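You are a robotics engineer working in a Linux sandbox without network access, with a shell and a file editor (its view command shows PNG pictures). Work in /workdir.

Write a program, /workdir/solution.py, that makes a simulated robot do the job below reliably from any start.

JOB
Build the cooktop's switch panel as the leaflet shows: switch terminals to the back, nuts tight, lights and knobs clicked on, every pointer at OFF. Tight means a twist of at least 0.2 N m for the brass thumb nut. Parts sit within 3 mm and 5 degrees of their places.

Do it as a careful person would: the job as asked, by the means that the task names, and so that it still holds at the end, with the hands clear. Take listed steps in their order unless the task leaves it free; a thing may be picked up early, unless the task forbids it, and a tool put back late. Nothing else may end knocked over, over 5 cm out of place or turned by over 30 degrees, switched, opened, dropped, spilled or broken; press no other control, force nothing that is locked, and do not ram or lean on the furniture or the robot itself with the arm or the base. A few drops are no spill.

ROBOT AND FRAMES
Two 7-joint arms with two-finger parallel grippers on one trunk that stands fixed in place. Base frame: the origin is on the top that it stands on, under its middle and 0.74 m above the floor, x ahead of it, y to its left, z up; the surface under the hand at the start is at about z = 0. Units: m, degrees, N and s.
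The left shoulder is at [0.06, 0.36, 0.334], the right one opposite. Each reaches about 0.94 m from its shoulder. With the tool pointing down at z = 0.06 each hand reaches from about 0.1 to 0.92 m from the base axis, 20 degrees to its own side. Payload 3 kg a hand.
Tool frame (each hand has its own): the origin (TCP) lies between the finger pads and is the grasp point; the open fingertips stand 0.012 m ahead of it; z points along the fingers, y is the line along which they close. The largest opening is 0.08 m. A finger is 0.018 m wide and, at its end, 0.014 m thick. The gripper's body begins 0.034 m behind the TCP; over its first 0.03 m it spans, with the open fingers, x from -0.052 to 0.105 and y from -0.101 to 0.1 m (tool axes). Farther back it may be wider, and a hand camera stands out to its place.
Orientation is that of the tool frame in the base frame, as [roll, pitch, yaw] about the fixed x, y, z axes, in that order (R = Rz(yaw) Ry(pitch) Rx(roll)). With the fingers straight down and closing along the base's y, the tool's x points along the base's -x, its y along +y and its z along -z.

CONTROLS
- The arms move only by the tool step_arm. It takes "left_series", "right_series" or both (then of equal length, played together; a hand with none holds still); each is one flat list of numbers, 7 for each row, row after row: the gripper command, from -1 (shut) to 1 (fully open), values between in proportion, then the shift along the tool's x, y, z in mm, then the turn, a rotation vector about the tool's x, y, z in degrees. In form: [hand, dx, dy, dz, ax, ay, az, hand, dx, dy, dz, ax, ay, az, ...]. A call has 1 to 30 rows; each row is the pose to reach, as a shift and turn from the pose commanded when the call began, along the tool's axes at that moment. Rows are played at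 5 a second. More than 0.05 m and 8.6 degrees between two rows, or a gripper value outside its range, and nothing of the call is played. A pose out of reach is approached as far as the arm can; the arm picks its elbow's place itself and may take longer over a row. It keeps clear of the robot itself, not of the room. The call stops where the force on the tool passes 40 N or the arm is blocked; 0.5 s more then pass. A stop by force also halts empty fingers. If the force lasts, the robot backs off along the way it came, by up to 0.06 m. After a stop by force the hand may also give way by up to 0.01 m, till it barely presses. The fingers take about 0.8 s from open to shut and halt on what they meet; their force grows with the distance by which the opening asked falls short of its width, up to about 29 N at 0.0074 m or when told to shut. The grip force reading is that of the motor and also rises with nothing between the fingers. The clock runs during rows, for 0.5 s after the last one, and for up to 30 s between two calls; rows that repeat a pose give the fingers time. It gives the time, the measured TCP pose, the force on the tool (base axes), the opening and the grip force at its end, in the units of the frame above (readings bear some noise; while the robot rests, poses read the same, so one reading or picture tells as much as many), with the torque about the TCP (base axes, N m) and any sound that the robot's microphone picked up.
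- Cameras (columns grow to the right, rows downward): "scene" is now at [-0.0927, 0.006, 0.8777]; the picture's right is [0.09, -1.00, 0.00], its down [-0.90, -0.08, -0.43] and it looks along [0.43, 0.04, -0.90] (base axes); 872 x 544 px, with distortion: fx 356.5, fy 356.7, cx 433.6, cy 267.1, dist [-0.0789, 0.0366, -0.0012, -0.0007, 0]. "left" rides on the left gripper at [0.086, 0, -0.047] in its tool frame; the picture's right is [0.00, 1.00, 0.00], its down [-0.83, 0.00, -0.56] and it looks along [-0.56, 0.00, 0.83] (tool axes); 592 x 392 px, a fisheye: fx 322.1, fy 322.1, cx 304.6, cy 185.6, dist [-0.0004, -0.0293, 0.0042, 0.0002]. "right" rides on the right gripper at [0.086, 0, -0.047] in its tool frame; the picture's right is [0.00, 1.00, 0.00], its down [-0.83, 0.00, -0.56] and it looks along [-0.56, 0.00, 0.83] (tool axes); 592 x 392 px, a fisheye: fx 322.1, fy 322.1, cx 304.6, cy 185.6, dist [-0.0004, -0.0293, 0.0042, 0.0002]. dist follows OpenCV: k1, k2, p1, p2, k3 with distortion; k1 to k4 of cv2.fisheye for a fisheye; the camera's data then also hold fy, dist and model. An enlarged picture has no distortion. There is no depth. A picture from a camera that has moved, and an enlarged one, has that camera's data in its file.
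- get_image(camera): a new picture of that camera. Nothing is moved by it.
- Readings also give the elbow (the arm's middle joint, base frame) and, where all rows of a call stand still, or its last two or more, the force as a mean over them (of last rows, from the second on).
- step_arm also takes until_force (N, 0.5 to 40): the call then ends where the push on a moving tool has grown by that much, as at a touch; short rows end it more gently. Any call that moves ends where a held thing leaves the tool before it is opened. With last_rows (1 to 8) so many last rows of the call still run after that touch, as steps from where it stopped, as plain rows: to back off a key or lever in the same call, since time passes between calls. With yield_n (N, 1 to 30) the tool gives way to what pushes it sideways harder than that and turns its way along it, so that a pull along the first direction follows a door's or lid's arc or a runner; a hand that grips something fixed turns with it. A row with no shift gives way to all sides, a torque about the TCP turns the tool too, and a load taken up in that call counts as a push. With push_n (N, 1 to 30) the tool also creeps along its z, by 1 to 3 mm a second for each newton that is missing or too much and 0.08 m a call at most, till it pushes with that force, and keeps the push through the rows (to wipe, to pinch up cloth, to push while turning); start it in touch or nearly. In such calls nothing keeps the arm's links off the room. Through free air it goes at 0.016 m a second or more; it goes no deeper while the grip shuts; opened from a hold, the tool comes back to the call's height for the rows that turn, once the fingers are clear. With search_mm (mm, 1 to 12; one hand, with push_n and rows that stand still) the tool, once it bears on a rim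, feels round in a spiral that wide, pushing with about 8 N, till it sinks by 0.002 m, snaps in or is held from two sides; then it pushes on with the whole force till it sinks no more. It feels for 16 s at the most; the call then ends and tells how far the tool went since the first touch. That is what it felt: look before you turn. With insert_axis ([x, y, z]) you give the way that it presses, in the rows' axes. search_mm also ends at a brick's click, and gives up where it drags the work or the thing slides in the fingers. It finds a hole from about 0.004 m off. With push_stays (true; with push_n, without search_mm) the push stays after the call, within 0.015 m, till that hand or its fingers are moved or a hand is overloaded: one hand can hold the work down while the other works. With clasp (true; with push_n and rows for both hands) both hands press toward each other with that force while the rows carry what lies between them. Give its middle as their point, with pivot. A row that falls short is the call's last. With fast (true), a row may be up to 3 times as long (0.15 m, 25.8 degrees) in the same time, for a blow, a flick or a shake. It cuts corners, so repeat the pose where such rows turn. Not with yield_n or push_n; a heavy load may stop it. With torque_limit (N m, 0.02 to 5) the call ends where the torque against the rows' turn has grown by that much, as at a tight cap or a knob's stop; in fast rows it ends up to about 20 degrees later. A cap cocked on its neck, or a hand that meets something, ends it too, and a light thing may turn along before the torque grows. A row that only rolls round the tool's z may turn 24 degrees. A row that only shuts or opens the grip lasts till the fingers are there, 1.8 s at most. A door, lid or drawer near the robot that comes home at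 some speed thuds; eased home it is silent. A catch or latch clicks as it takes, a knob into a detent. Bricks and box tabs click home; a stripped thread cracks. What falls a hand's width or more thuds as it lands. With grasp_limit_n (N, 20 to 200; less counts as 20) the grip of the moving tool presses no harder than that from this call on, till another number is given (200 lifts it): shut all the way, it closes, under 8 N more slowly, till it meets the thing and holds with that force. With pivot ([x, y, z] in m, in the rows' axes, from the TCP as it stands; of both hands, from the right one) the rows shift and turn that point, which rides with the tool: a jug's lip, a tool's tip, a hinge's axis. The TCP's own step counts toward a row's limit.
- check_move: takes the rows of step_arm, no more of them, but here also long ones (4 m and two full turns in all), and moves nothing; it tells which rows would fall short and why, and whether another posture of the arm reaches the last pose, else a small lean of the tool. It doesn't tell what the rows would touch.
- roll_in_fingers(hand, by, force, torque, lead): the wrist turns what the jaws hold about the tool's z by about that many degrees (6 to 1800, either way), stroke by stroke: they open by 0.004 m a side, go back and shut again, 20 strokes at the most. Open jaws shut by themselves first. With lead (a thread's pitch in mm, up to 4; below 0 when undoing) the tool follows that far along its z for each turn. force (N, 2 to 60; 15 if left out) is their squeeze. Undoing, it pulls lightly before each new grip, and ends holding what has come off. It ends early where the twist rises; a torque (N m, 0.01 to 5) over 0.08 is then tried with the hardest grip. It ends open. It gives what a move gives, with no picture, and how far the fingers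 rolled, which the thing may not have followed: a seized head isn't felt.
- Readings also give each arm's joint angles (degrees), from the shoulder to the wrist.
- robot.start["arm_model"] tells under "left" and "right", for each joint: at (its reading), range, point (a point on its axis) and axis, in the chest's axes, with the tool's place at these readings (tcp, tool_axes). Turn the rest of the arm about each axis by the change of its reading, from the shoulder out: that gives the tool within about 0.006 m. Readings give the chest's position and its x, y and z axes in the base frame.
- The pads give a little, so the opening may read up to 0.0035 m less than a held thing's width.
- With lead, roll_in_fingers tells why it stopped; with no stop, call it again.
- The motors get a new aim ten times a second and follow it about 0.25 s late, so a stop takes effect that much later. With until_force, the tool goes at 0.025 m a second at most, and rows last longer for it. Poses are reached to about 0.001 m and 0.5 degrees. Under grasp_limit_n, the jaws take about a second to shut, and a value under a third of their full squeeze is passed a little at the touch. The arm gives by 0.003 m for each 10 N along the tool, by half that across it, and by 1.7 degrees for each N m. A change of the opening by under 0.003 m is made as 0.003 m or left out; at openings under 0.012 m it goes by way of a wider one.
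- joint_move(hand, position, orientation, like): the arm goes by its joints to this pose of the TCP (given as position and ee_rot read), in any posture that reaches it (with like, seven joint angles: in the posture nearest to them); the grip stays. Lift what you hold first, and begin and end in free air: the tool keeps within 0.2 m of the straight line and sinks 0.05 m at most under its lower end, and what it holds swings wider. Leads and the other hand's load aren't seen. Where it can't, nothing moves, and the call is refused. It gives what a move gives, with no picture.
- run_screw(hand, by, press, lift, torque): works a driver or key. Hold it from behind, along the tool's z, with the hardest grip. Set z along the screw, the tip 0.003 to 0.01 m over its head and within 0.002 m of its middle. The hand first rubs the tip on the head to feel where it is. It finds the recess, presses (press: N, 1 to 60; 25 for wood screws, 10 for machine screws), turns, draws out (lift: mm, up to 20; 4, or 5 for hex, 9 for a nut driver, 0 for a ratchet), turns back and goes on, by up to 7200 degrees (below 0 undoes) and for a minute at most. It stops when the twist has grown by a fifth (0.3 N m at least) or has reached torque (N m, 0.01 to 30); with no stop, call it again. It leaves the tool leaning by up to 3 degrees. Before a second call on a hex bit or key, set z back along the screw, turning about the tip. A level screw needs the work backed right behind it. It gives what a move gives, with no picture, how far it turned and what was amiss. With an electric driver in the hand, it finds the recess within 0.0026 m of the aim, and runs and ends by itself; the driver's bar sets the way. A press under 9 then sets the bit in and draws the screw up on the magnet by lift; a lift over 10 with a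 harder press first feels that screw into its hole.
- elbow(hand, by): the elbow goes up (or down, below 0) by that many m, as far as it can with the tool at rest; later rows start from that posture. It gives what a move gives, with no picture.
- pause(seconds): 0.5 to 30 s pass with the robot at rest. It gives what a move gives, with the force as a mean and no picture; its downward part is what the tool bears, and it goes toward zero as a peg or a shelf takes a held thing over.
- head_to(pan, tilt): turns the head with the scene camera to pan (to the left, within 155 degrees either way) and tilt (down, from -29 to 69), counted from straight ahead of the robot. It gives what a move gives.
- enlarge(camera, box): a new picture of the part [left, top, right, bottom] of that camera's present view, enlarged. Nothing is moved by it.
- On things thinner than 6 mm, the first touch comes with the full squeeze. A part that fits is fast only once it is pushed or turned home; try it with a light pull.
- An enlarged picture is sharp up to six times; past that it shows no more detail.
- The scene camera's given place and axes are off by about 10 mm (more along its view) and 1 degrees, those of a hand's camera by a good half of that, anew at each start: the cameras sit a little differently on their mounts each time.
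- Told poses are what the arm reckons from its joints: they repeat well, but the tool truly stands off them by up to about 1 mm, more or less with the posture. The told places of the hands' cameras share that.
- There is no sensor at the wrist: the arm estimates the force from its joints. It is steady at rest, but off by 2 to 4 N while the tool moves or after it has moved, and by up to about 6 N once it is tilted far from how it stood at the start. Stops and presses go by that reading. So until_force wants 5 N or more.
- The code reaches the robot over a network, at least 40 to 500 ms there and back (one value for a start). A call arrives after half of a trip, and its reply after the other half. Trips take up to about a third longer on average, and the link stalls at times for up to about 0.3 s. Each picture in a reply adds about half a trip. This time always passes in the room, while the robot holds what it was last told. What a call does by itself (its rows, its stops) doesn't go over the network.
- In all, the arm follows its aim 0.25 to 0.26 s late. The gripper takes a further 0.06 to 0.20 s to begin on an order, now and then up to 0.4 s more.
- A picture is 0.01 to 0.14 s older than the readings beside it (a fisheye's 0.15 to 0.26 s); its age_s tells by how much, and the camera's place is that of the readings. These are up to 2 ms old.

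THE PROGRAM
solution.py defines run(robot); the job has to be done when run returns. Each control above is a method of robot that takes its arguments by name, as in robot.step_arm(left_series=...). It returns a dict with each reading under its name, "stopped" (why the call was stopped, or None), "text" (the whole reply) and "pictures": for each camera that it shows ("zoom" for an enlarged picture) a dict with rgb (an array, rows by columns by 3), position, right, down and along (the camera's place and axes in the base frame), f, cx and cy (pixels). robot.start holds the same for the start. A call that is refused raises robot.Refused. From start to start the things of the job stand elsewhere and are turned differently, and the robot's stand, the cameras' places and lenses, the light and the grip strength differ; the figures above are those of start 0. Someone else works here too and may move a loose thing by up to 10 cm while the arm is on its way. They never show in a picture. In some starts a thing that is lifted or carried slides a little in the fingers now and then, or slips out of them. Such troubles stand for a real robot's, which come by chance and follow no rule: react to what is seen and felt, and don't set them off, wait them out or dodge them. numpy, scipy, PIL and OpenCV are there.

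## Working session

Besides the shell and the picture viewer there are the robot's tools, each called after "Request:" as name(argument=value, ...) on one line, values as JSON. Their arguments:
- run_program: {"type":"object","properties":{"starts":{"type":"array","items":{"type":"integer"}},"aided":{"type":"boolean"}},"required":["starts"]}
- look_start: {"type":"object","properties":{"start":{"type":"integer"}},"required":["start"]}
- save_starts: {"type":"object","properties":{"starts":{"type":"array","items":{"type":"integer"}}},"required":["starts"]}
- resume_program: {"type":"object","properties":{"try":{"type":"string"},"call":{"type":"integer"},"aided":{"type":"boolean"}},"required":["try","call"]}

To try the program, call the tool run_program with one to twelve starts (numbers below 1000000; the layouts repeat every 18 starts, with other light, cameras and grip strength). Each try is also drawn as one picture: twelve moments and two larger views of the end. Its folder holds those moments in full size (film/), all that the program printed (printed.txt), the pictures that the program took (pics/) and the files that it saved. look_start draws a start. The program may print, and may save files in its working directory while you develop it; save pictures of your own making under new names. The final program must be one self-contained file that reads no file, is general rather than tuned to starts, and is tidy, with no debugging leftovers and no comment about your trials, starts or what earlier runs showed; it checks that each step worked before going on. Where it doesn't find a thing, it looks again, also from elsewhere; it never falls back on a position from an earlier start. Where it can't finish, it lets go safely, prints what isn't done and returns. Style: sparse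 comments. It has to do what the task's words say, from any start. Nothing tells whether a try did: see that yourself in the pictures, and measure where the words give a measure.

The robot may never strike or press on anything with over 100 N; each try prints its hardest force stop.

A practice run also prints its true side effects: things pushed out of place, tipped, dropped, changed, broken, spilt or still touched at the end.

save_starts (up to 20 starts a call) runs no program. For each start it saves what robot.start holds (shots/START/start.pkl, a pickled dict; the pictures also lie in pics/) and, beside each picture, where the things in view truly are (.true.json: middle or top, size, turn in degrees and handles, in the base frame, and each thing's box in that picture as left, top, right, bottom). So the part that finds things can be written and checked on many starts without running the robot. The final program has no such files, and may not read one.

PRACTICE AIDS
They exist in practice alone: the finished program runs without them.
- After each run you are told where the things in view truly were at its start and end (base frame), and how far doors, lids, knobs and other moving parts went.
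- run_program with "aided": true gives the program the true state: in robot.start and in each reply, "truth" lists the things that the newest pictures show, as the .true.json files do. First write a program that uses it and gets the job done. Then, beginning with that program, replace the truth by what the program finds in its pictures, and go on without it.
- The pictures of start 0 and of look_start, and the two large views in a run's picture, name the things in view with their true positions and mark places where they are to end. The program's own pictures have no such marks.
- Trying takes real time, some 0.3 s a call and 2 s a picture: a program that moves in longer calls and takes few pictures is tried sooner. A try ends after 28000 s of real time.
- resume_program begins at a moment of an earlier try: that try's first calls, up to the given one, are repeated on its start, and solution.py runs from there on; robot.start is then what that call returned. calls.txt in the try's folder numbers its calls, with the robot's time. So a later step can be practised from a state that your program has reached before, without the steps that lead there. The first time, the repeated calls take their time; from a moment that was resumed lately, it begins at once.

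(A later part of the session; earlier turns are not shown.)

```bash
cd /workdir; cat dev/parts.py dev/plan.py
```

```text
from core import *


# ------------------------------------------------------------------- parts

class Solid:
    """A convex prism; without height it is a marking."""

    def __init__(self, corners, low, top, pose=np.eye(4)):
        self.corners, self.low, self.top, self.pose = np.array(corners, float), low, top, pose
        self.sides = np.roll(self.corners, -1, 0) - self.corners
        self.normals = self.sides[:, ::-1] * [1, -1] / norm(self.sides, axis=1)[:, None]

    def moved(self, pose):
        return Solid(self.corners, self.low, self.top, pose @ self.pose)

    def rim(self, step, trim=0.0):
        """Points along the outline, and the side that each lies on."""
        lengths = norm(self.sides, axis=1)
        counts = np.clip(np.round(lengths / step), 1, 60).astype(int)
        side = np.repeat(np.arange(len(counts)), counts)
        share = np.concatenate([(np.arange(n) + 0.5) / n for n in counts])
        share = 0.5 + (share - 0.5) * np.maximum(1 - 2 * trim / lengths[side], 0)
        return self.corners[side] + share[:, None] * self.sides[side], side

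    def vertices(self):
        return carry(self.pose, np.vstack([raised(self.corners, z) for z in (self.low, self.top)]))

    def cloud(self):
        rim = self.corners[::2] if len(self.corners) > 4 else np.vstack([self.corners, self.rim(9)[0]])
        middle = rim.mean(0)
        rings = np.linspace(1, 0, int(np.ptp(rim, axis=0).min() / 20) + 1, endpoint=False)
        points = [raised(middle + share * (rim - middle), self.top) for share in rings[1:]]
        points += [raised(rim, z) for z in np.linspace(self.top, self.low, int((self.top - self.low + 6) / 10) + 1)]
        return carry(self.pose, np.vstack(points))

    def filling(self):
        points = self.cloud()
        inward = points.mean(0) - points
        return np.vstack([points + np.clip(inward, -1.5, 1.5), (points + 0.5 * inward)[::2]])

    def edges(self, eye):
        """Points on the edges that face an eye, and their directions."""
        eye = carry(inv(self.pose), eye)
        facing = ((eye[:2] - self.corners) * self.normals).sum(1) > 0
        rim, side = self.rim(2, 1.5)
        ways = raised(self.normals[side, ::-1] * [-1, 1], 0)
        points = [raised(rim, self.top)]
        if self.top - self.low > 2:
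            heights = np.arange(self.low + 1.5, self.top - 1, 1.5)
            upright = [np.r_[c, z] for c in self.corners[facing != np.roll(facing, 1)] for z in heights]
            points += [raised(rim, self.low), np.reshape(upright, (-1, 3))]
            ways = np.vstack([ways, ways, np.tile([0, 0, 1], (len(upright), 1))])
        return carry(self.pose, np.vstack(points)), ways @ self.pose[:3, :3].T

    def hides(self, eye, points, grown=-0.15):
        back = inv(self.pose)
        eye, points = carry(back, eye), carry(back, points)
        normals = np.vstack([raised(self.normals, 0), [[0, 0, 1], [0, 0, -1]]])
        limits = np.r_[(self.normals * self.corners).sum(1), self.top, -self.low] + grown
        rate = (points - eye) @ normals.T + 1e-9
        reach = (limits - normals @ eye) / rate
        enter, leave = np.where(rate < 0, reach, 0).max(1), np.where(rate > 0, reach, 1).min(1)
        return enter < np.minimum(leave, 1)


def raised(points, z):
    return np.c_[points[:, :2], np.full(len(points), z)]


def box(xs, ys, zs):
    return Solid([(xs[0], ys[0]), (xs[1], ys[0]), (xs[1], ys[1]), (xs[0], ys[1])], *zs)


def drum(radius, zs, x=0.0, y=0.0):
    return Solid(circle(radius * 1.005, 0, x, y, 32)[:, :2], *zs)


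def discs(radii, z, x=0.0, y=0.0, count=12):
    return np.vstack([circle(radius, z, x, y, count) for radius in radii])


def around(xs, ys, step):
    return raised(box(xs, ys, (0, 0)).rim(step)[0], 0)


def area(xs, ys, z, step):
    return lattice(xs, ys, (z, z), step)


class Grasp:
    """The pads' lowest bumps at a pinch: a level frame whose y is the line along which the fingers close.

    fits: the part can be mounted from this grasp.
    """

    def __init__(self, pinch, width, fits, lean, offset, room, cost):
        self.pinch, self.width, self.fits, self.opening = pinch, width, fits, width + room
        self.cost = cost + abs(lean) + 3 * abs(offset) + 2 * (16 - room)
        self.pose = pinch @ shift(offset) @ leaning(lean)


@functools.cache
def leaning(lean):
    return DOWN @ turn("y", lean) @ shift(5.5 * np.sign(lean), 0, -8.4)


def holds(point, width, fits, yaws, leans=(0,), offsets=(0,), cost=0):
    return [Grasp(pinch, width, fits, lean, offset, room, cost)
            for pinch in (shift(*point) @ turn("z", yaw) for yaw in yaws)
            for lean, offset, room in itertools.product(leans, offsets, (16, 7))]


def touches(height, play):
    """Places where the shut fingers, or one finger of the open hand, press their rubber on a flat top."""
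    offsets, asides = sorted({0, -play, play}), sorted({0, -47, 47, -47 - play, 47 + play})
    return [Grasp(turn("z", yaw) @ shift(0, aside, height - 2 + abs(spin("y", lean)[2]) @ (3.5, 0, 3.6)),
                  80 * bool(aside), True, lean, offset, 0, abs(aside))
            for yaw, lean, offset, aside in itertools.product(FINE_YAW, (*LEANS[:-1], 42), offsets, asides)]


class Kind:
    """A sort of part as it rests, with its frame under its middle.

    looks: patches of (colour, weight, points) by which it is found; the first is the most striking.
    body: the frame by which it is mounted.
    """

    def __init__(self, name, solids, looks=(), grasps=(), symmetric=False, body=np.eye(4)):
        self.name, self.solids, self.looks, self.symmetric, self.body = name, solids, looks, symmetric, body
        self.grasps = sorted(grasps, key=lambda grasp: grasp.cost)
        self.cloud = np.vstack([solid.cloud() for solid in solids if solid.top > solid.low])
        low, high = self.cloud.min(0), self.cloud.max(0)
        self.middle, self.half, self.height = (low + high)[:2] / 2, (high - low)[:2] / 2, high[2]
        self.centre = (low + high) / 2

    def unrest(self, pose):
        """How far a pose is tipped from the way that the part rests on the bench."""
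        return abs(tilt(pose @ self.body) - 90 * (self.name == "light"))


ANY_YAW, FINE_YAW = range(0, 360, 30), range(0, 360, 15)
BOTH_WAYS, ACROSS = (0, 180), (90, 270)
LEANS, STEEP = (0, -15, 15, -25, 30, -35, 45), (50, 55)
SEATS, POSTS, LAMPS = (99, 33, -33, -99), (152, -152), {"red": 66, "orange": -66}
TERMINALS = (-13.5, -4.5, 4.5, 13.5)

SWITCH = Kind(
    "switch",
    [box((-22, 22), (-20, 20), (0, 23.6)), box((-19, 19), (-17, 17), (24, 25.6)), drum(4.8, (25.6, 31)),
     drum(3, (32, 51))] + [box((22, 31), (y - 3, y + 3), (16.9, 17.7)) for y in TERMINALS],
    [("grey", 1, np.vstack([around((-16, 16), (-14, 14), 4), around((-11, 11), (-10, 10), 5)]) + [0, 0, 25.6]),
     ("solid", 1, around((-20.5, 20.5), (-18.5, 18.5), 4) + [0, 0, 24]),
     ("bench", 1.5, np.vstack([area((-25, -25), (-20, 20), 0, 5), area((-22, 22), (-23, -23), 0, 5),
                               area((-22, 22), (23, 23), 0, 5)])),
     ("brass", 0.1, np.array([(x, y, 17.7) for x in (26, 28, 30) for y in TERMINALS]))],
    holds((0, 0, 15), 40, True, BOTH_WAYS, LEANS) + holds((0, 0, 40), 6, False, ANY_YAW, LEANS + (55, 70))
    + holds((0, 0, 6), 44, False, ACROSS))
PLATE = Kind(
    "plate",
    [box((-29, 29), (-170, 170), (0, 3))] + [drum(5.7, (3, 3), 0, y) for y in SEATS]
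    + [drum(3.5, (3, 3), 0, y) for y in POSTS] + [drum(r, (3, 3), 17, y) for y in LAMPS.values() for r in (4.2, 9)],
    [("red", 0.3, discs([8], 3, 17, 66)), ("grey", 2, around((-25, 25), (-165, 165), 16) + [0, 0, 3]),
     ("bench", 2, around((-34, 34), (-176, 176), 16))],
    [grasp for z in (-3.5, 1.5, 4.4) for grasp in holds((0, 0, z), 58, True, ACROSS, offsets=(0, -8, 8, -16, 16))])
NUT = Kind(
    "nut", [drum(12.4, (4, 15)), drum(7, (0, 4)), drum(3.3, (15, 15))],
    [("brass", 1, discs([6.5, 10], 15)), ("bench", 1.5, discs([16], 0, count=24))],
    holds((0, 0, 7), 25, True, ANY_YAW) + holds((0, 0, 9), 25, False, FINE_YAW, LEANS[1:] + STEEP, (0, -2, 2)), True)
RING = Kind(
    "ring", [drum(21, (0, 8.3)), drum(5.5, (9, 9))],
    [("black", 1.5, discs([9, 14, 18.5], 9)), ("bench", 1.5, discs([24.5], 0, count=24))],
    holds((0, 0, 5.6), 42, True, ANY_YAW) + holds((0, 0, 6.2), 42, False, FINE_YAW, LEANS[1:], (0, -4, 4)), True)
KNOB = Kind(
    "knob", [drum(18.5, (0, 5.5)), box((-17.5, 17.5), (-5, 5), (8, 23.7)), box((4, 16), (-1.5, 1.5), (24, 24))],
    [("grey", 0.7, discs([9, 13, 16.5], 7)), ("bench", 1.5, discs([22], 0, count=24)),
     ("red", 0.4, area((6, 14), (0, 0), 24, 2)), ("grey", 0.3, area((-14, 1), (-2.5, 2.5), 24, 5))],
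    holds((0, 0, 15), 10, True, BOTH_WAYS) + holds((0, 0, 16), 10, False, BOTH_WAYS, LEANS[1:] + STEEP, (0, -8, 8))
    + holds((0, 0, 15), 35, False, ACROSS, LEANS + STEEP) + holds((0, 0, 5), 37, False, ANY_YAW)
    + holds((0, 0, 6.2), 37, False, FINE_YAW, LEANS[1:], (0, -3, 3), cost=40))
LIGHT = Kind(
    "light", [drum(6.5, (0, 10)), drum(4, (-13.5, 0))],
    [("lamp", 1.5, discs([1.5, 4.5], 10.5, count=8)), ("bench", 1.5, discs([10], 0))],
    holds((0, 0, 5.6), 13, True, ANY_YAW), True)
LYING = shift(5.25, 0, 6.5) @ turn("y", -90)
LYING_LIGHT = Kind(
    "light", [solid.moved(LYING) for solid in LIGHT.solids],
    [("lamp", 1, area((-3.5, 3.5), (-4, 4), 8, 3)), ("grey", 0.7, area((8, 17), (-2, 2), 7, 3)),
     ("bench", 1, around((-9, 23), (-10, 10), 4))],
    holds((0, 0, 6.5), 13, True, [180], [46]) + holds((0, 0, 6.3), 13, False, BOTH_WAYS, LEANS)
    + holds((7, 0, 5.6), 25, False, (60, 90, 120, 240, 270, 300), LEANS)
    + holds((0, 0, 6.3), 16, False, (-25, 25, 155, 205), LEANS, cost=25), True, LYING)
PANEL = Kind(
    "panel",
    [box((-36, 36), (-175, 175), (13, 14.5))] + [box((-17, 17), (y - 17, y + 17), (15.3, 15.3)) for y in SEATS]
    + [box((-50, 50), (-194.5, 194.5), (10, 11.5))]
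    + [solid for y in POSTS for solid in (drum(8.4, (14.5, 41.7), 0, y), drum(3, (41.7, 56.5), 0, y))],
    [("brown", 1, area((-12, 12), (87, 111), 15, 8)), ("brown", 1, area((-12, 12), (-45, -21), 15, 8)),
     ("grey", 2, around((-31, 31), (-170, 170), 16) + [0, 0, 14.5]),
     ("grey", 1, area((-28, 28), (168, 168), 14.5, 7)), ("grey", 1, area((-28, 28), (-168, -168), 14.5, 7)),
     ("wood", 2, around((-43, 43), (-185, 185), 16) + [0, 0, 11.5])])
HOLDER = Kind(
    "holder", [box((-18, 18), (-40, 40), (0, 20))] + [drum(5, (20, 20), 0, y) for y in (-22, 22)],
    [("hole", 1, discs([2.5], 20, 0, 22, 6)), ("hole", 1, discs([2.5], 20, 0, -22, 6)),
     ("wood", 3, around((-14, 14), (-36, 36), 8) + [0, 0, 20])])
REST = Kind("plate rest", [box((-35, 35), (y - 6, y + 6), (0, 16)) for y in (-123, 123)]
            + [box((-8, 8), (-131, 131), (0, 10))])
SHEET = turn("y", 29 - 90)
LEAFLET = Kind(
    "leaflet", [box((0, 303), (-210, 210), (-1, 0)).moved(SHEET)],
    [("grey", 2, carry(SHEET, area((5, 125), (-204, 204), 0, 30))),
     ("wood", 2, area((-5, -5), (-200, 200), 0, 15)),
     ("wood", 1, np.vstack([carry(SHEET, area((0, 30), (y, y), 0, 10)) for y in (-217, 217)]))])


class Part:
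    """fixed: it stays where it is; stray: it lies anyhow, after a fall."""

    def __init__(self, kind, pose, colour="", score=1.0, fixed=False, stray=False):
        self.kind, self.pose, self.colour, self.score, self.fixed, self.stray = kind, pose, colour, score, fixed, stray

    @property
    def spot(self):
        return self.pose[:2, 3]

    @property
    def name(self):
        return f"{self.colour} {self.kind.name}".strip()

    @property
    def solids(self):
        return [solid.moved(self.pose) for solid in self.kind.solids]

    @property
    def cloud(self):
        return carry(self.pose, self.kind.cloud)

    def pinches(self):
        """Level frames at which a stray part can be pinched, with their widths and costs."""
        for pinch, width in {g.pinch.tobytes(): (self.pose @ g.pinch, g.width) for g in self.kind.grasps}.values():
            y = pinch[:3, 1]
            if abs(y[2]) < 0.45:
                x = np.cross(y, (0, 0, 1)) / norm(y[:2])
                cost = 100 * abs(y[2]) + 5 * norm((pinch - self.pose)[:2, 3]) / np.sqrt(width)
                yield pose_of(pinch[:3, 3], np.c_[x, y, np.cross(x, y)]), width, cost
        for yaw in range(0, 360, 15):
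            pinch = shift(*self.solids[0].vertices().mean(0)) @ turn("z", yaw)
            x, y, z = carry(inv(pinch), self.cloud).T
            y = y[(abs(x) < 12) & (z > -5)]
            if np.ptp(y) < 63:
                yield pinch @ shift(0, (y.min() + y.max()) / 2), np.ptp(y), 150

    def edge_grasps(self):
        """Pinches on a stray plate's long edges, square or askew, with both edges within the pads."""
        roll = np.degrees(np.arcsin(self.pose[2, 0]))
        for along, askew, low, yaw, room in itertools.product(
                (0, -33, 33, -66, 66), (0, roll / 2, roll, np.clip(roll, -11, 11)), (5, 0, -2.8), ACROSS, (16, 8)):
            rise = 29 * abs(np.sin(np.radians(askew)))
            if low + 2 * rise < 12 and self.pose[2, 2] > 0:
                pinch = shift(0, along, 1.5) @ turn("y", askew) @ shift(z=-low - rise) @ turn("z", yaw)
                yield Grasp(pinch, 58, False, 0, 0, room, 0.5 * abs(along) + (5 - low) ** 2 / 2)

    def grasps(self):
        if not self.stray:
            return self.kind.grasps
        if self.kind is PLATE:
            return list(self.edge_grasps())
        return [Grasp(inv(self.pose) @ shift(z=lift) @ pinch, width, False, lean, 0, room, cost + 5 * lift)
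                for pinch, width, cost in self.pinches()
                for lift, lean, room in itertools.product((0, 3), (*LEANS, 55), (16, 8))]
from parts import *


# ---------------------------------------------------------------- planning

PARKED = np.array([-75.0, -12, 0, 108, 0, 72, 0])
STOWED = np.array([-10.0, -62, 0, 132, 0, 120, 0])

# In the panel's frame: the work area, the wall and the neighbouring work places, the scrap tray.
WORK_X, WORK_Y = (-270, 440), (-600, 480)
ROOM = np.vstack([lattice((495, 495), (-1500, 1500), (0, 900), 30)]
                 + [lattice(xs, ys, zs, 30) for ys in ((680, 1500), (-1500, -680))
                    for xs, zs in (((-300, 230), (60, 60)), ((230, 230), (0, 320)), ((230, 495), (320, 320)))])
TRAY = box((-75, 132), (525, 740), (0, 34))


class Way:
    """How an arm gets down to a pose: its posture and the other arm's to begin with, and the poses from there on."""

    def __init__(self, arm, cost, joints, beside, poses):
        self.arm, self.cost, self.joints, self.beside, self.poses = arm, cost, joints, beside, poses
        self.penalty = 15


def cheapest(ways):
    return min((way for way in ways if way), key=lambda way: way.cost, default=None)


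class Planner(Motion):
    def __init__(self, robot):
        super().__init__(robot)
        self.parts, self.panel = [], None
        self.clutter = np.zeros((0, 3))
        self.scenery = []

    def furnish(self, panel, leaflet):
        sheet = leaflet @ SHEET
        self.walls = cKDTree(np.vstack([carry(panel, ROOM), carry(sheet, area((0, 303), (-210, 210), 0, 15))]))
        self.clutter = np.vstack([TRAY.moved(panel).cloud(), carry(sheet, area((-4, 220), (-216, 216), 6, 8)),
                                  carry(panel, ROOM[(ROOM[:, 2] == 60) & (abs(ROOM[:, 1]) < 1000)])])
        self.scenery = [TRAY.moved(panel), box((-4, 303), (-214, 214), (-1, 3)).moved(sheet), drum(50, (0, 15)),
                        box((-30, 85), (-22, 22), (0, 120))]
        for arm in self.arms:
            self.scenery += [drum(78, (0, 150), *arm.shoulder[:2]), box((-160, 0), (-100, 100), (0, 90)).moved(
                shift(*arm.shoulder[:2]))]

    def cloud(self, without=None):
        return np.vstack([self.clutter] + [part.cloud for part in self.parts if part is not without])

    def parkings(self, arm, spot):
        """Rest postures for work at a spot, with the shoulder's housing turned aside from what is near."""
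        def aside(towards):
            return float(np.clip(-arm.outward * heading(towards), -60, 75))

        to_panel, to_spot = self.panel.spot - arm.shoulder[:2], spot[:2] - arm.shoulder[:2]
        firsts = [arm.parking] if arm.parking is not None and len(self.other(arm).body) > len(BODY) else []
        firsts += [round(aside(to_panel), -1) if norm(to_panel) < 400 else PARKED[0]]
        firsts += [round(aside(to_spot), -1)] if norm(to_spot) < 300 else []
        return [np.r_[first, PARKED[1], PARKED[0] - first, PARKED[3:]] for first in dict.fromkeys(firsts)]

    def make_room(self, way):
        """Parks the other arm; the working one backs off if it is in the way."""
        other = self.other(way.arm)
        if other.parking != way.beside[0]:
            try:
                self.travel(other, way.beside)
            except Refusal:
                self.travel(way.arm, STOWED)
                self.travel(other, way.beside)
            other.parking = way.beside[0]

    def enter(self, way):
        """Takes an arm to the start of its way; a way that fails is not offered again."""
        try:
            self.make_room(way)
            self.travel(way.arm, way.joints, way.poses[0])
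            if len(way.poses) > 1 and not self.reachable(way.arm, way.poses[1:]):
                way.penalty += 200 * ("no clear posture" in self.verdict)
                raise Refusal(f"the {way.arm.side} arm would fall short")
        except Refusal:
            self.barred.append(way)
            raise

    def way_along(self, arm, poses, cost=0):
        for i, beside in enumerate(self.parkings(self.other(arm), poses[-1][:3, 3])):
            found = self.postures(arm, poses, beside)
            if found:
                return Way(arm, found[0] + cost + 15 * i + 20 * (arm.parking is not None), found[1], beside, poses)
        return None

    def off_the_stand(self, poses):
        """Which poses keep the hand clear of the arms' feet and the pole."""
        hand, feet, poses = BODY[BODY[:, 0] == 7], BODY[BODY[:, 0] == 0], np.reshape(poses, (-1, 4, 4))
        at = hand[:, 1:4] @ poses[:, :3, :3].transpose(0, 2, 1) + poses[:, None, :3, 3]
        return np.all([gaps(at, hand[:, 5], arm.shoulder + feet[:, 1:4], feet[:, 5]) > 2 for arm in self.arms]
                      + [gaps(at, hand[:, 4], POLE[:, 1:4], POLE[:, 4]) > 12], 0)

    @staticmethod
    def hand_clear(poses, opening, cloud):
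        low, high, margin = hand_boxes(opening)
        if hand_height(poses[-1], opening) < 0.7:
            return False
        cloud = cloud[norm(cloud[:, :2] - poses[-1][:2, 3], axis=1) < 220]
        for a, b in zip(poses[::-1], poses[-2::-1]):
            for pose in [a] + between(a, b, 4)[:-1]:
                points = carry(inv(pose), cloud)
                points = points[(abs(points - [26, 0, -44]) < [84, 107, 60]).all(1)][:, None]
                if (norm(np.maximum(np.maximum(low - points, points - high), 0), axis=2) < margin).any():
                    return False
        return True

    def off_foot(self, spot):
        """The level vector to a spot from the nearest of the arms' feet and the pole."""
        return np.r_[min([spot] + [spot - arm.shoulder[:2] for arm in self.arms], key=norm), 0]

    def way_to(self, arm, tool, opening, cloud, rise=30):
        """From above, or slanting in where the robot's own body is in the way."""
        if norm(tool[:3, 3] - arm.shoulder) > 960:
            return None
        lift = max(TRAVEL_FLOOR + 8 - arm.lowest(tool), rise + 10)
        outward = self.off_foot(tool[:2, 3])
        options = [(0, rise, 0)]
        if norm(outward) < 260:
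            options += [(70, rise, 15)] + ([(90, 12, 30)] if tool[2, 3] < 32 else [])
        for away, near, penalty in options:
            poses = [shift(*(outward / norm(outward) * away + [0, 0, lift])) @ tool, shift(z=near) @ tool, tool]
            way = self.hand_clear(poses, opening, cloud) and self.way_along(arm, poses, penalty)
            if way:
                return way
        return None

    def detour(self, arm, start, end, radius):
        """The corners of a line across the bench that keeps off the things on it and within easy reach."""
        things = cKDTree(self.cloud()[:, :2])

        def corners(vias):
            return np.stack(np.broadcast_arrays(start, vias[..., :2], vias[..., 2:], end), -2)

        def score(vias):
            legs = np.diff(corners(vias), axis=1)
            points = corners(vias)[:, :3, None] + np.linspace(0.03, 0.97, 16)[:, None] * legs[:, :, None]
            own, other = (norm(points - a.shoulder[:2], axis=-1) for a in (arm, self.other(arm)))
            awkward = ramp(abs(own - 540), 220, 270) + ramp(np.minimum(other - 50, norm(points, axis=-1)), 210, 150)
            risk = ramp(things.query(points)[0], radius + 30, radius - 10) + 2 * awkward
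            return -(norm(legs, axis=2) * (1 + 6 * risk.mean(2))).sum(1)

        return corners(best_of(score, np.r_[2 * start + end, start + 2 * end] / 3, 220, 400)[0])

    def skim(self, arm, corners, end, yaw, floor):
        """Poses along a line, with the tool turning to its end pose, just clear of a floor and what stands on it."""
        lengths = np.r_[0, np.cumsum(norm(np.diff(corners, axis=0), axis=1) + 1e-6)]
        lean = untwist(inv(arm.aim) @ turn("z", -yaw) @ end) * [0, 0, 0, 1, 1, 1]
        shares = np.linspace(0, 1, int(max(lengths[-1] / 16, np.hypot(yaw, norm(lean)) / 6)) + 2)
        spots = np.stack([np.interp(shares * lengths[-1], lengths, c) for c in corners.T], 1)
        poses = [pose_of((*spot, 0), spin("z", share * yaw) @ (arm.aim @ twist(share * lean))[:3, :3])
                 for spot, share in zip(spots, shares)]
        hand, cloud = arm.body[arm.body[:, 0] == 7], self.cloud()
        cloud, heights = cloud[cloud[:, 2] > floor], []
        for pose in poses:
            at = carry(pose, hand[:, 1:4])
            below = norm(at[:, None, :2] - cloud[:, :2], axis=2) < hand[:, 4:5] + 18
            heights.append((np.where(below, cloud[:, 2], floor).max(1) + hand[:, 4] + 8 - at[:, 2]).max())
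        heights[0], heights[-1] = max(heights[0], arm.aim[2, 3]), max(heights[-1], end[2, 3])
        heights = (heights - lengths[-1] * abs(shares[:, None] - shares)).max(1)
        return [shift(z=height) @ pose for height, pose in zip(heights, poses)]

    def low_line(self, way, radius, floor):
        """Poses that take a load low and level to the lower part of its way; None if the arm cannot follow any."""
        arm, end = way.arm, way.poses[1]
        yaw = (heading(end[:3, 1]) - heading(arm.aim[:3, 1]) + 180) % 360 - 180
        ends = np.array([arm.aim[:2, 3], end[:2, 3]])
        for corners, yaw in itertools.product((self.detour(arm, *ends, radius), ends), (yaw, yaw - 360 * np.sign(yaw))):
            line = self.skim(arm, corners, end, yaw, floor)
            probes = line[:-1:len(line) // 22 + 1] + line[-1:]
            if (max(pose[2, 3] for pose in line) < max(arm.aim[2, 3], way.poses[0][2, 3]) + 30
                    and self.hand_clear([line[-1], end], arm.gap, self.cloud())
                    and self.reachable(arm, probes + way.poses[1:] + way.poses[1::-1])):
                return line
        return None
```

```bash
cd /workdir; sed -n 1,330p dev/job.py
```

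```text
from sight import *


# ---------------------------------------------------------------- assembly

class Step:
    """A part's seat in the panel's frame.

    Heights over the seat: rise, where the part is still clear; stop, where the hand lets go, within slack.
    """

    def __init__(self, name, seat, rise, stop, slack):
        self.name, self.kind, self.seat = name, KINDS[name], shift(*seat)
        self.rise, self.stop, self.slack = rise, stop, slack

    def __str__(self):
        return f"the {self.name} at {self.seat[1, 3]:+.0f} mm"


STEPS = ([Step(f"{colour} switch", (0, y, 15.1), 14, 0, 2) for colour, y in zip(["brown", "white"] * 2, SEATS)]
         + [Step("plate", (0, 0, 41.7), 29, 0, 1.5)]
         + [Step("nut", (0, y, 44.7), 17, 6, 2.5) for y in POSTS]
         + [Step(f"{colour} light", (17, y, 44.7), 18, 8.5, 2) for colour, y in LAMPS.items()]
         + [Step("ring", (0, y, 44.7), 26, 0, 1.3) for y in SEATS]
         + [Step("knob", (0, y, 54), 17, 1.3, 3) for y in SEATS])
RUN_DOWN = 2200  # the turn that takes a nut from the start of its thread to the plate
FASTENED = (NUT, LIGHT, KNOB)


class Load:
    """A part in a hand: held is its pose in the tool's frame; staging, if any, where it is to be put down."""

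    def __init__(self, arm, part, grasp):
        self.arm, self.part, self.grasp, self.held = arm, part, grasp, inv(grasp.pose)
        self.gap = self.seen = self.support = self.staging = None
        self.failures = 0

    def __enter__(self):
        self.before = self.arm.body
        self.arm.bear(carry(self.held, self.part.kind.cloud[::5]))

    def __exit__(self, *_):
        self.arm.body = self.before

    def gone(self):
        return self.arm.gap < 2 or abs(self.arm.gap - self.gap) > (3 if self.staging is None else 6)

    def attitude(self):
        """The cost and the pose at the origin in which the hand best leaves the part on the bench."""
        kind = self.part.kind
        if not self.part.stray and kind is not LIGHT:
            return 0, np.eye(4)
        options = []
        for lean in range(-40, 60, 5):
            tool = DOWN @ turn("y", lean)
            pose = tool @ self.held
            height = -carry(pose, kind.cloud)[:, 2].min()
            fall = max(1 - height - hand_height(tool, self.grasp.width + 7), 0)
            options.append((4 * kind.unrest(pose) + 12 * fall + abs(lean), shift(*-pose[:2, 3], height + fall) @ pose))
        return min(options, key=lambda option: option[0])


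class Job(Sight):
    def __init__(self, robot):
        super().__init__(robot)
        self.load = self.placed = None
        self.lost, self.doubts, self.turned = {}, [], 0

    def seat(self, arm, step):
        return self.panels.get(arm.side, self.panel.pose) @ step.seat

    # Choosing

    def way_to_seat(self, load, step, cloud):
        ways = []
        with load:
            for yaw in FINE_YAW if load.part.kind is LYING_LIGHT else ANY_YAW if step.kind.symmetric else [0]:
                goal = self.seat(load.arm, step) @ shift(z=step.stop) @ turn("z", yaw)
                tool = goal @ inv(load.held @ load.part.kind.body)
                ways.append(self.way_to(load.arm, tool, load.grasp.width + 7, cloud, step.rise - step.stop))
        return cheapest(ways)

    def pickups(self, part, grasps, bound):
        """Loads and the ways to them, as long as their cost can be under a bound."""
        clouds = {True: self.cloud(part), False: self.cloud()}
        grasps = itertools.compress(grasps, self.off_the_stand([part.pose @ grasp.pose for grasp in grasps]))
        grasps = [(grasp.cost + (0 if grasp.fits else Load(None, part, grasp).attitude()[0]), grasp)
                  for grasp in grasps]
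        for cost, grasp in sorted(grasps, key=lambda entry: entry[0]):
            for arm in self.arms if cost < bound() else ():
                way = self.way_to(arm, part.pose @ grasp.pose, grasp.opening, clouds[grasp.fits])
                if way:
                    way.cost += cost
                    yield Load(arm, part, grasp), way

    def direct(self, parts, step):
        """The easiest way to take one of the parts straight to its seat: cost, load and way to it."""
        best, seats = (np.inf, None, None), {}
        for part in parts:
            for load, way in self.pickups(part, [grasp for grasp in part.grasps() if grasp.fits], lambda: best[0]):
                if way.cost < best[0]:
                    key = (load.arm, part.kind, None if part.kind.symmetric else load.grasp)
                    if key not in seats:
                        seats[key] = self.way_to_seat(load, step, self.cloud(part))
                    if seats[key]:
                        flip = abs(way.joints[4] - seats[key].joints[4]) > 100
                        cost = way.cost + seats[key].cost + flip * (90 if part.kind is PLATE else 25)
                        best = min(best, (cost, load, way), key=lambda entry: entry[0])
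        return best

    def free_spots(self, part):
        """Spots of the open bench, the handiest first."""
        spots = carry(self.panel.pose, area((-200, 200), (-500, 400), 0, 40))
        room = cKDTree(self.cloud(part)[:, :2]).query(spots[:, :2])[0] - norm(part.kind.half)
        reach = np.array([norm(spots[:, :2] - arm.shoulder[:2], axis=1) for arm in self.arms])
        cost = (0.3 * norm(spots[:, :2] - part.spot, axis=1) + 0.2 * norm(spots[:, :2] - self.panel.spot, axis=1)
                + abs(reach - 470).min(0) + 2 * np.maximum(100 - room, 0))
        usable = (room > 30) & (reach.min(0) > 220) & (norm(spots, axis=1) > 200)
        return spots[usable][np.argsort(cost[usable])][:30]

    def way_to_bench(self, load, pose):
        tool, opening = pose @ inv(load.held), load.grasp.width + 7
        with load:
            return self.way_to(load.arm, shift(z=max(0.8 - hand_height(tool, opening), 0)) @ tool, opening,
                               self.cloud(load.part))

    def stagings(self, load):
        """Poses in which the load can be put down, and the ways there."""
        attitude = load.attitude()[1]
        places = [[shift(z=16) @ rest.pose @ turn("z", -heading(attitude[:3, 0]))]
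                  for rest in self.parts if rest.kind is REST and load.part.kind is PLATE]
        places += [[shift(*spot) @ turn("z", yaw) for yaw in range(0, 360, 45)] for spot in self.free_spots(load.part)]
        for frames in places:
            poses = [frame @ attitude for frame in frames]
            ways = [(pose, way) for pose in poses for way in [self.way_to_bench(load, pose)] if way]
            yield from sorted(ways, key=lambda entry: entry[1].cost)[:4]

    def indirect(self, parts, step):
        """A load that is to be put down on the open bench to be grasped anew, and the way to it."""
        pickups, bound = [], np.inf
        for part in parts:
            for load, way in self.pickups(part, part.grasps(), lambda: bound):
                pickups.append((load, way))
                bound = min(bound, way.cost + 25)
        for load, way in sorted(pickups, key=lambda pickup: pickup[1].cost)[:8]:
            costs = []
            for pose, down in itertools.islice(self.stagings(load), 12):
                again = load.part.stray or load.part.kind is LIGHT
                onward = 0 if again else self.direct([Part(load.part.kind, pose)], step)[0]
                costs.append((onward + down.cost + 4 * len(costs), pose))
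            cost, load.staging = min(costs, key=lambda entry: entry[0], default=(np.inf, None))
            if cost < np.inf:
                return load, way
        return None, None

    def draws(self, part):
        """Clear courses round and away from the nearest foot of the robot after which a part can be grasped."""
        start, things = part.pose, cKDTree(self.cloud(part)[:, :2])
        outward, courses = self.off_foot(part.spot), []
        foot, reach = np.r_[part.spot, 0] - outward, norm(outward)
        for angle, out in itertools.product((0, -20, 20, -35, 35, -50, 50), np.add((0, 20), max(148 - reach, 15))):
            course = [shift(*foot) @ turn("z", share * angle) @ shift(*(share ** 2 * out / reach * outward - foot))
                      for share in np.linspace(0, 1, 7)]
            if things.query([(move @ start)[:2, 3] for move in course[1:]])[0].min() > part.kind.half[0] + 5:
                part.pose = course[-1] @ start
                courses += [course] * any(self.pickups(part, part.grasps(), lambda: 50))
                part.pose = start
        return courses

    def way_to_draw(self, part):
        """A touch on a part's top, the way to it, and the course along which it draws the part out."""
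        best, courses, cloud = (np.inf, None, None, None), self.draws(part), self.cloud(part)
        places = touches(part.kind.height, 10 * (part.kind is RING)) if courses else []
        for load, way in self.pickups(part, places, lambda: best[0]):
            for i, course in enumerate(courses if way.cost < best[0] else []):
                line = [move @ way.poses[-1] for move in course[::2]] + [course[-1] @ way.poses[1]]
                whole = (self.hand_clear(line, load.grasp.opening, cloud)
                         and self.way_along(way.arm, way.poses + line[1:], load.grasp.cost + 5 * i))
                if whole and whole.cost < best[0]:
                    whole.poses = way.poses
                    best = (whole.cost, load, whole, course)
        return best[1:]

    # Handling

    def look_again(self, load, way):
        """Looks at a part from above it; gives the way's poses as they follow from that."""
        arm, part, grasp = load.arm, load.part, load.grasp
        name, expected, radius = part.name, part.pose, 130 if part.kind is PLATE else 80
        self.grip(arm, 80)
        if part not in self.note(self.look(arm, expected[:3, 3], (radius, radius, 15)), part.spot, radius + 40):
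            self.barred.append(way)
            self.lose(part, expected)
            raise Trouble(f"the {name} is not where it was")
        tool = part.pose @ grasp.pose
        if part.name != name or max(apart(way.poses[-1], tool)) > 12:
            raise Trouble(f"the {name} lies otherwise than thought")
        poses = [shift(*(pose - way.poses[-1])[:3, 3]) @ tool for pose in way.poses]
        if not (self.hand_clear(poses, grasp.opening, self.cloud(part)) and self.reachable(arm, poses[1:])):
            if max(apart(way.poses[-1], tool)) < 2:
                self.barred.append(way)
            raise Trouble(f"the way to the {name} is not clear")
        return poses

    def pick(self, load, way):
        arm, part, grasp = load.arm, load.part, load.grasp
        self.prepare(arm, part)
        self.enter(way)
        poses = way.poses if part.stray else self.look_again(load, way)
        self.grip(arm, grasp.opening)
        arm.retreat = poses[1::-1]
        if self.glide(arm, poses[1]):
            self.glide(arm, poses[2], speed=25, until_force=10)
        if apart(arm.pose, poses[2])[0] < 3:
            self.grip(arm, 0)
        if not (2 < arm.gap < grasp.opening - 2 if load.staging is not None else abs(arm.gap + 1 - grasp.width) < 2.5):
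            self.grip(arm, grasp.opening)
            self.barred.append(way)
            if part.stray:
                self.lose(part, part.pose)
            raise Trouble(f"the fingers did not get hold of the {part.name}")
        load.held[[0, 2], 3] = (inv(arm.pose) @ part.pose)[[0, 2], 3]
        self.load, load.gap = load, arm.gap
        self.parts.remove(part)
        if part.kind is PLATE and not part.stray and part.pose[2, 3] > 8 and not self.count(REST.name):
            self.parts.append(Part(REST, shift(z=-16) @ part.pose, fixed=True))
        load.__enter__()
        if load.staging is None:
            view = self.see_load()
            pose, load.support = fit([view], part.kind, part.pose, (3, 1, 2, 1, 2, 1), arm.pose @ shift(z=8.4))
            load.seen = inv(arm.pose) @ pose
            self.report(locals())
        self.glide(arm, shift(z=12) @ arm.aim, speed=40)

    def draw_out(self, part):
        """Draws a part that no grasp gets at to where one does, with a finger on its top; False if it cannot."""
        load, way, course = self.way_to_draw(part)
        if not load:
            return False
        arm = load.arm
        self.prepare(arm, part)
        self.enter(way)
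        poses = self.look_again(load, way)
        self.barred.append(way)
        self.grip(arm, load.grasp.opening)
        arm.retreat = poses[1::-1]
        if not self.glide(arm, poses[1], shift(z=7) @ poses[2], speed=60):
            raise Trouble(f"the finger did not get onto the {part.name}")
        self.glide(arm, *[move @ poses[2] for move in course], speed=60)
        move = min(course, key=lambda move: apart(arm.pose, move @ poses[2])[0])
        part.pose, arm.retreat = move @ part.pose, [move @ pose for pose in arm.retreat]
        self.withdraw(arm)
        return True

    def way_to_slide(self, part):
        """The way to the plate's middle, and on along its length till that is past an end of the panel."""
        cloud, ways = self.cloud(part), []
        middle = shift(*carry(part.pose, (0, 0, 3))) @ turn("z", heading(part.pose[:3, 1]) - 90)
        for sense, arm, yaw, lean in itertools.product((1, -1), self.arms, BOTH_WAYS, (0, -15, 15)):
            to_panel = carry(inv(middle), self.panel.pose[:3, 3])[1]
            length = np.clip(235 + sense * to_panel, 60, 290)
            swept = [carry(inv(middle), thing.pose[:3, 3])[:2] - (0, sense * (170 + length / 2))
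                     for thing in self.parts if not thing.fixed and thing is not part]
            cost = 0.2 * length + abs(lean) + 40 * sum((abs(spot) < (50, length / 2 + 20)).all() for spot in swept)
            tool = middle @ turn("z", yaw) @ shift(z=6) @ leaning(lean)
            end = middle @ shift(0, sense * length) @ inv(middle) @ tool
            poses = [shift(z=90) @ tool, tool, *between(tool, end, 4)]
            if self.hand_clear(poses, 0, cloud):
                ways.append(self.way_along(arm, poses, cost))
        return cheapest(ways)

    def slide_out(self, part):
        """Draws the fallen plate clear of the panel with shut fingers on its face; False if it cannot."""
        way = self.way_to_slide(part)
        if not way:
            return False
        arm, (above, start, *_, end) = way.arm, way.poses
        self.prepare(arm, part)
        self.enter(way)
        self.grip(arm, 0)
        arm.retreat = [above]
        self.glide(arm, shift(z=12) @ start, speed=60)
        self.glide(arm, shift(z=-8) @ start, speed=12, until_force=5)
        self.glide(arm, shift(z=arm.aim[2, 3] - end[2, 3]) @ end, speed=50, push_n=7)
        self.lose(part, shift(*(arm.pose - start)[:2, 3]) @ part.pose)
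        self.withdraw(arm)
        return True

    def get_at(self, parts, step):
        """Makes a start on moving one of the parts to the open bench; False if there is no way."""
        load, way = self.indirect(parts, step)
        if load:
            self.pick(load, way)
            return True
        if step.kind is PLATE:
            if tilt(parts[0].pose) > 90:
                raise LookupError("the plate lies on its face")
            return self.slide_out(parts[0])
        return any(self.draw_out(part) for part in parts if part.kind in (RING, NUT, KNOB) and not part.stray)

    def lose(self, part, pose):
        self.parts = [other for other in self.parts if other is not part]
        self.lost[part.name] = pose @ part.kind.body

    def feel(self):
        load = self.load
        if load.gone():
            raise Trouble(f"the {load.part.name} slipped out of the fingers")

    def see_load(self):
        arm, kind = self.load.arm, self.load.part.kind
        radius = min(norm(kind.half) + 12, 110)
        return self.look(arm, carry(arm.pose @ self.load.held, kind.centre), (radius, radius, min(radius, 30)))

    def check_load(self):
        """Measures how the part has slid down or swung in the fingers since the last look."""
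        self.feel()
        load, tool, view = self.load, self.load.arm.pose, self.see_load()
        kind, before = load.part.kind, tool @ load.seen
        pinch = shift(*carry(tool, (0, 0, 8.4))) @ turn("z", heading(tool[:3, 1]) - 90)
        freedoms = [(0.6, 0.6, 0.6, 0, 0, 0), (1, 0.6, 10, 0, 0, 0), (3, 0.6, 10, 0, 20, 0)]
        fits = [fit([view], kind, before, freedom, pinch) for freedom in freedoms]
        best = np.argmax(np.subtract([support for _, support in fits], (0, 0.06, 0.1 if kind is PLATE else 0.35)))
        pose, support = fits[best]
        self.report(locals())
        if support < 0.5 * load.support:
            load.part.stray = True
            raise Trouble(f"the {kind.name} sits askew in the fingers")
        if best < 2:
            # Only the shift across the line of sight can be trusted.
```

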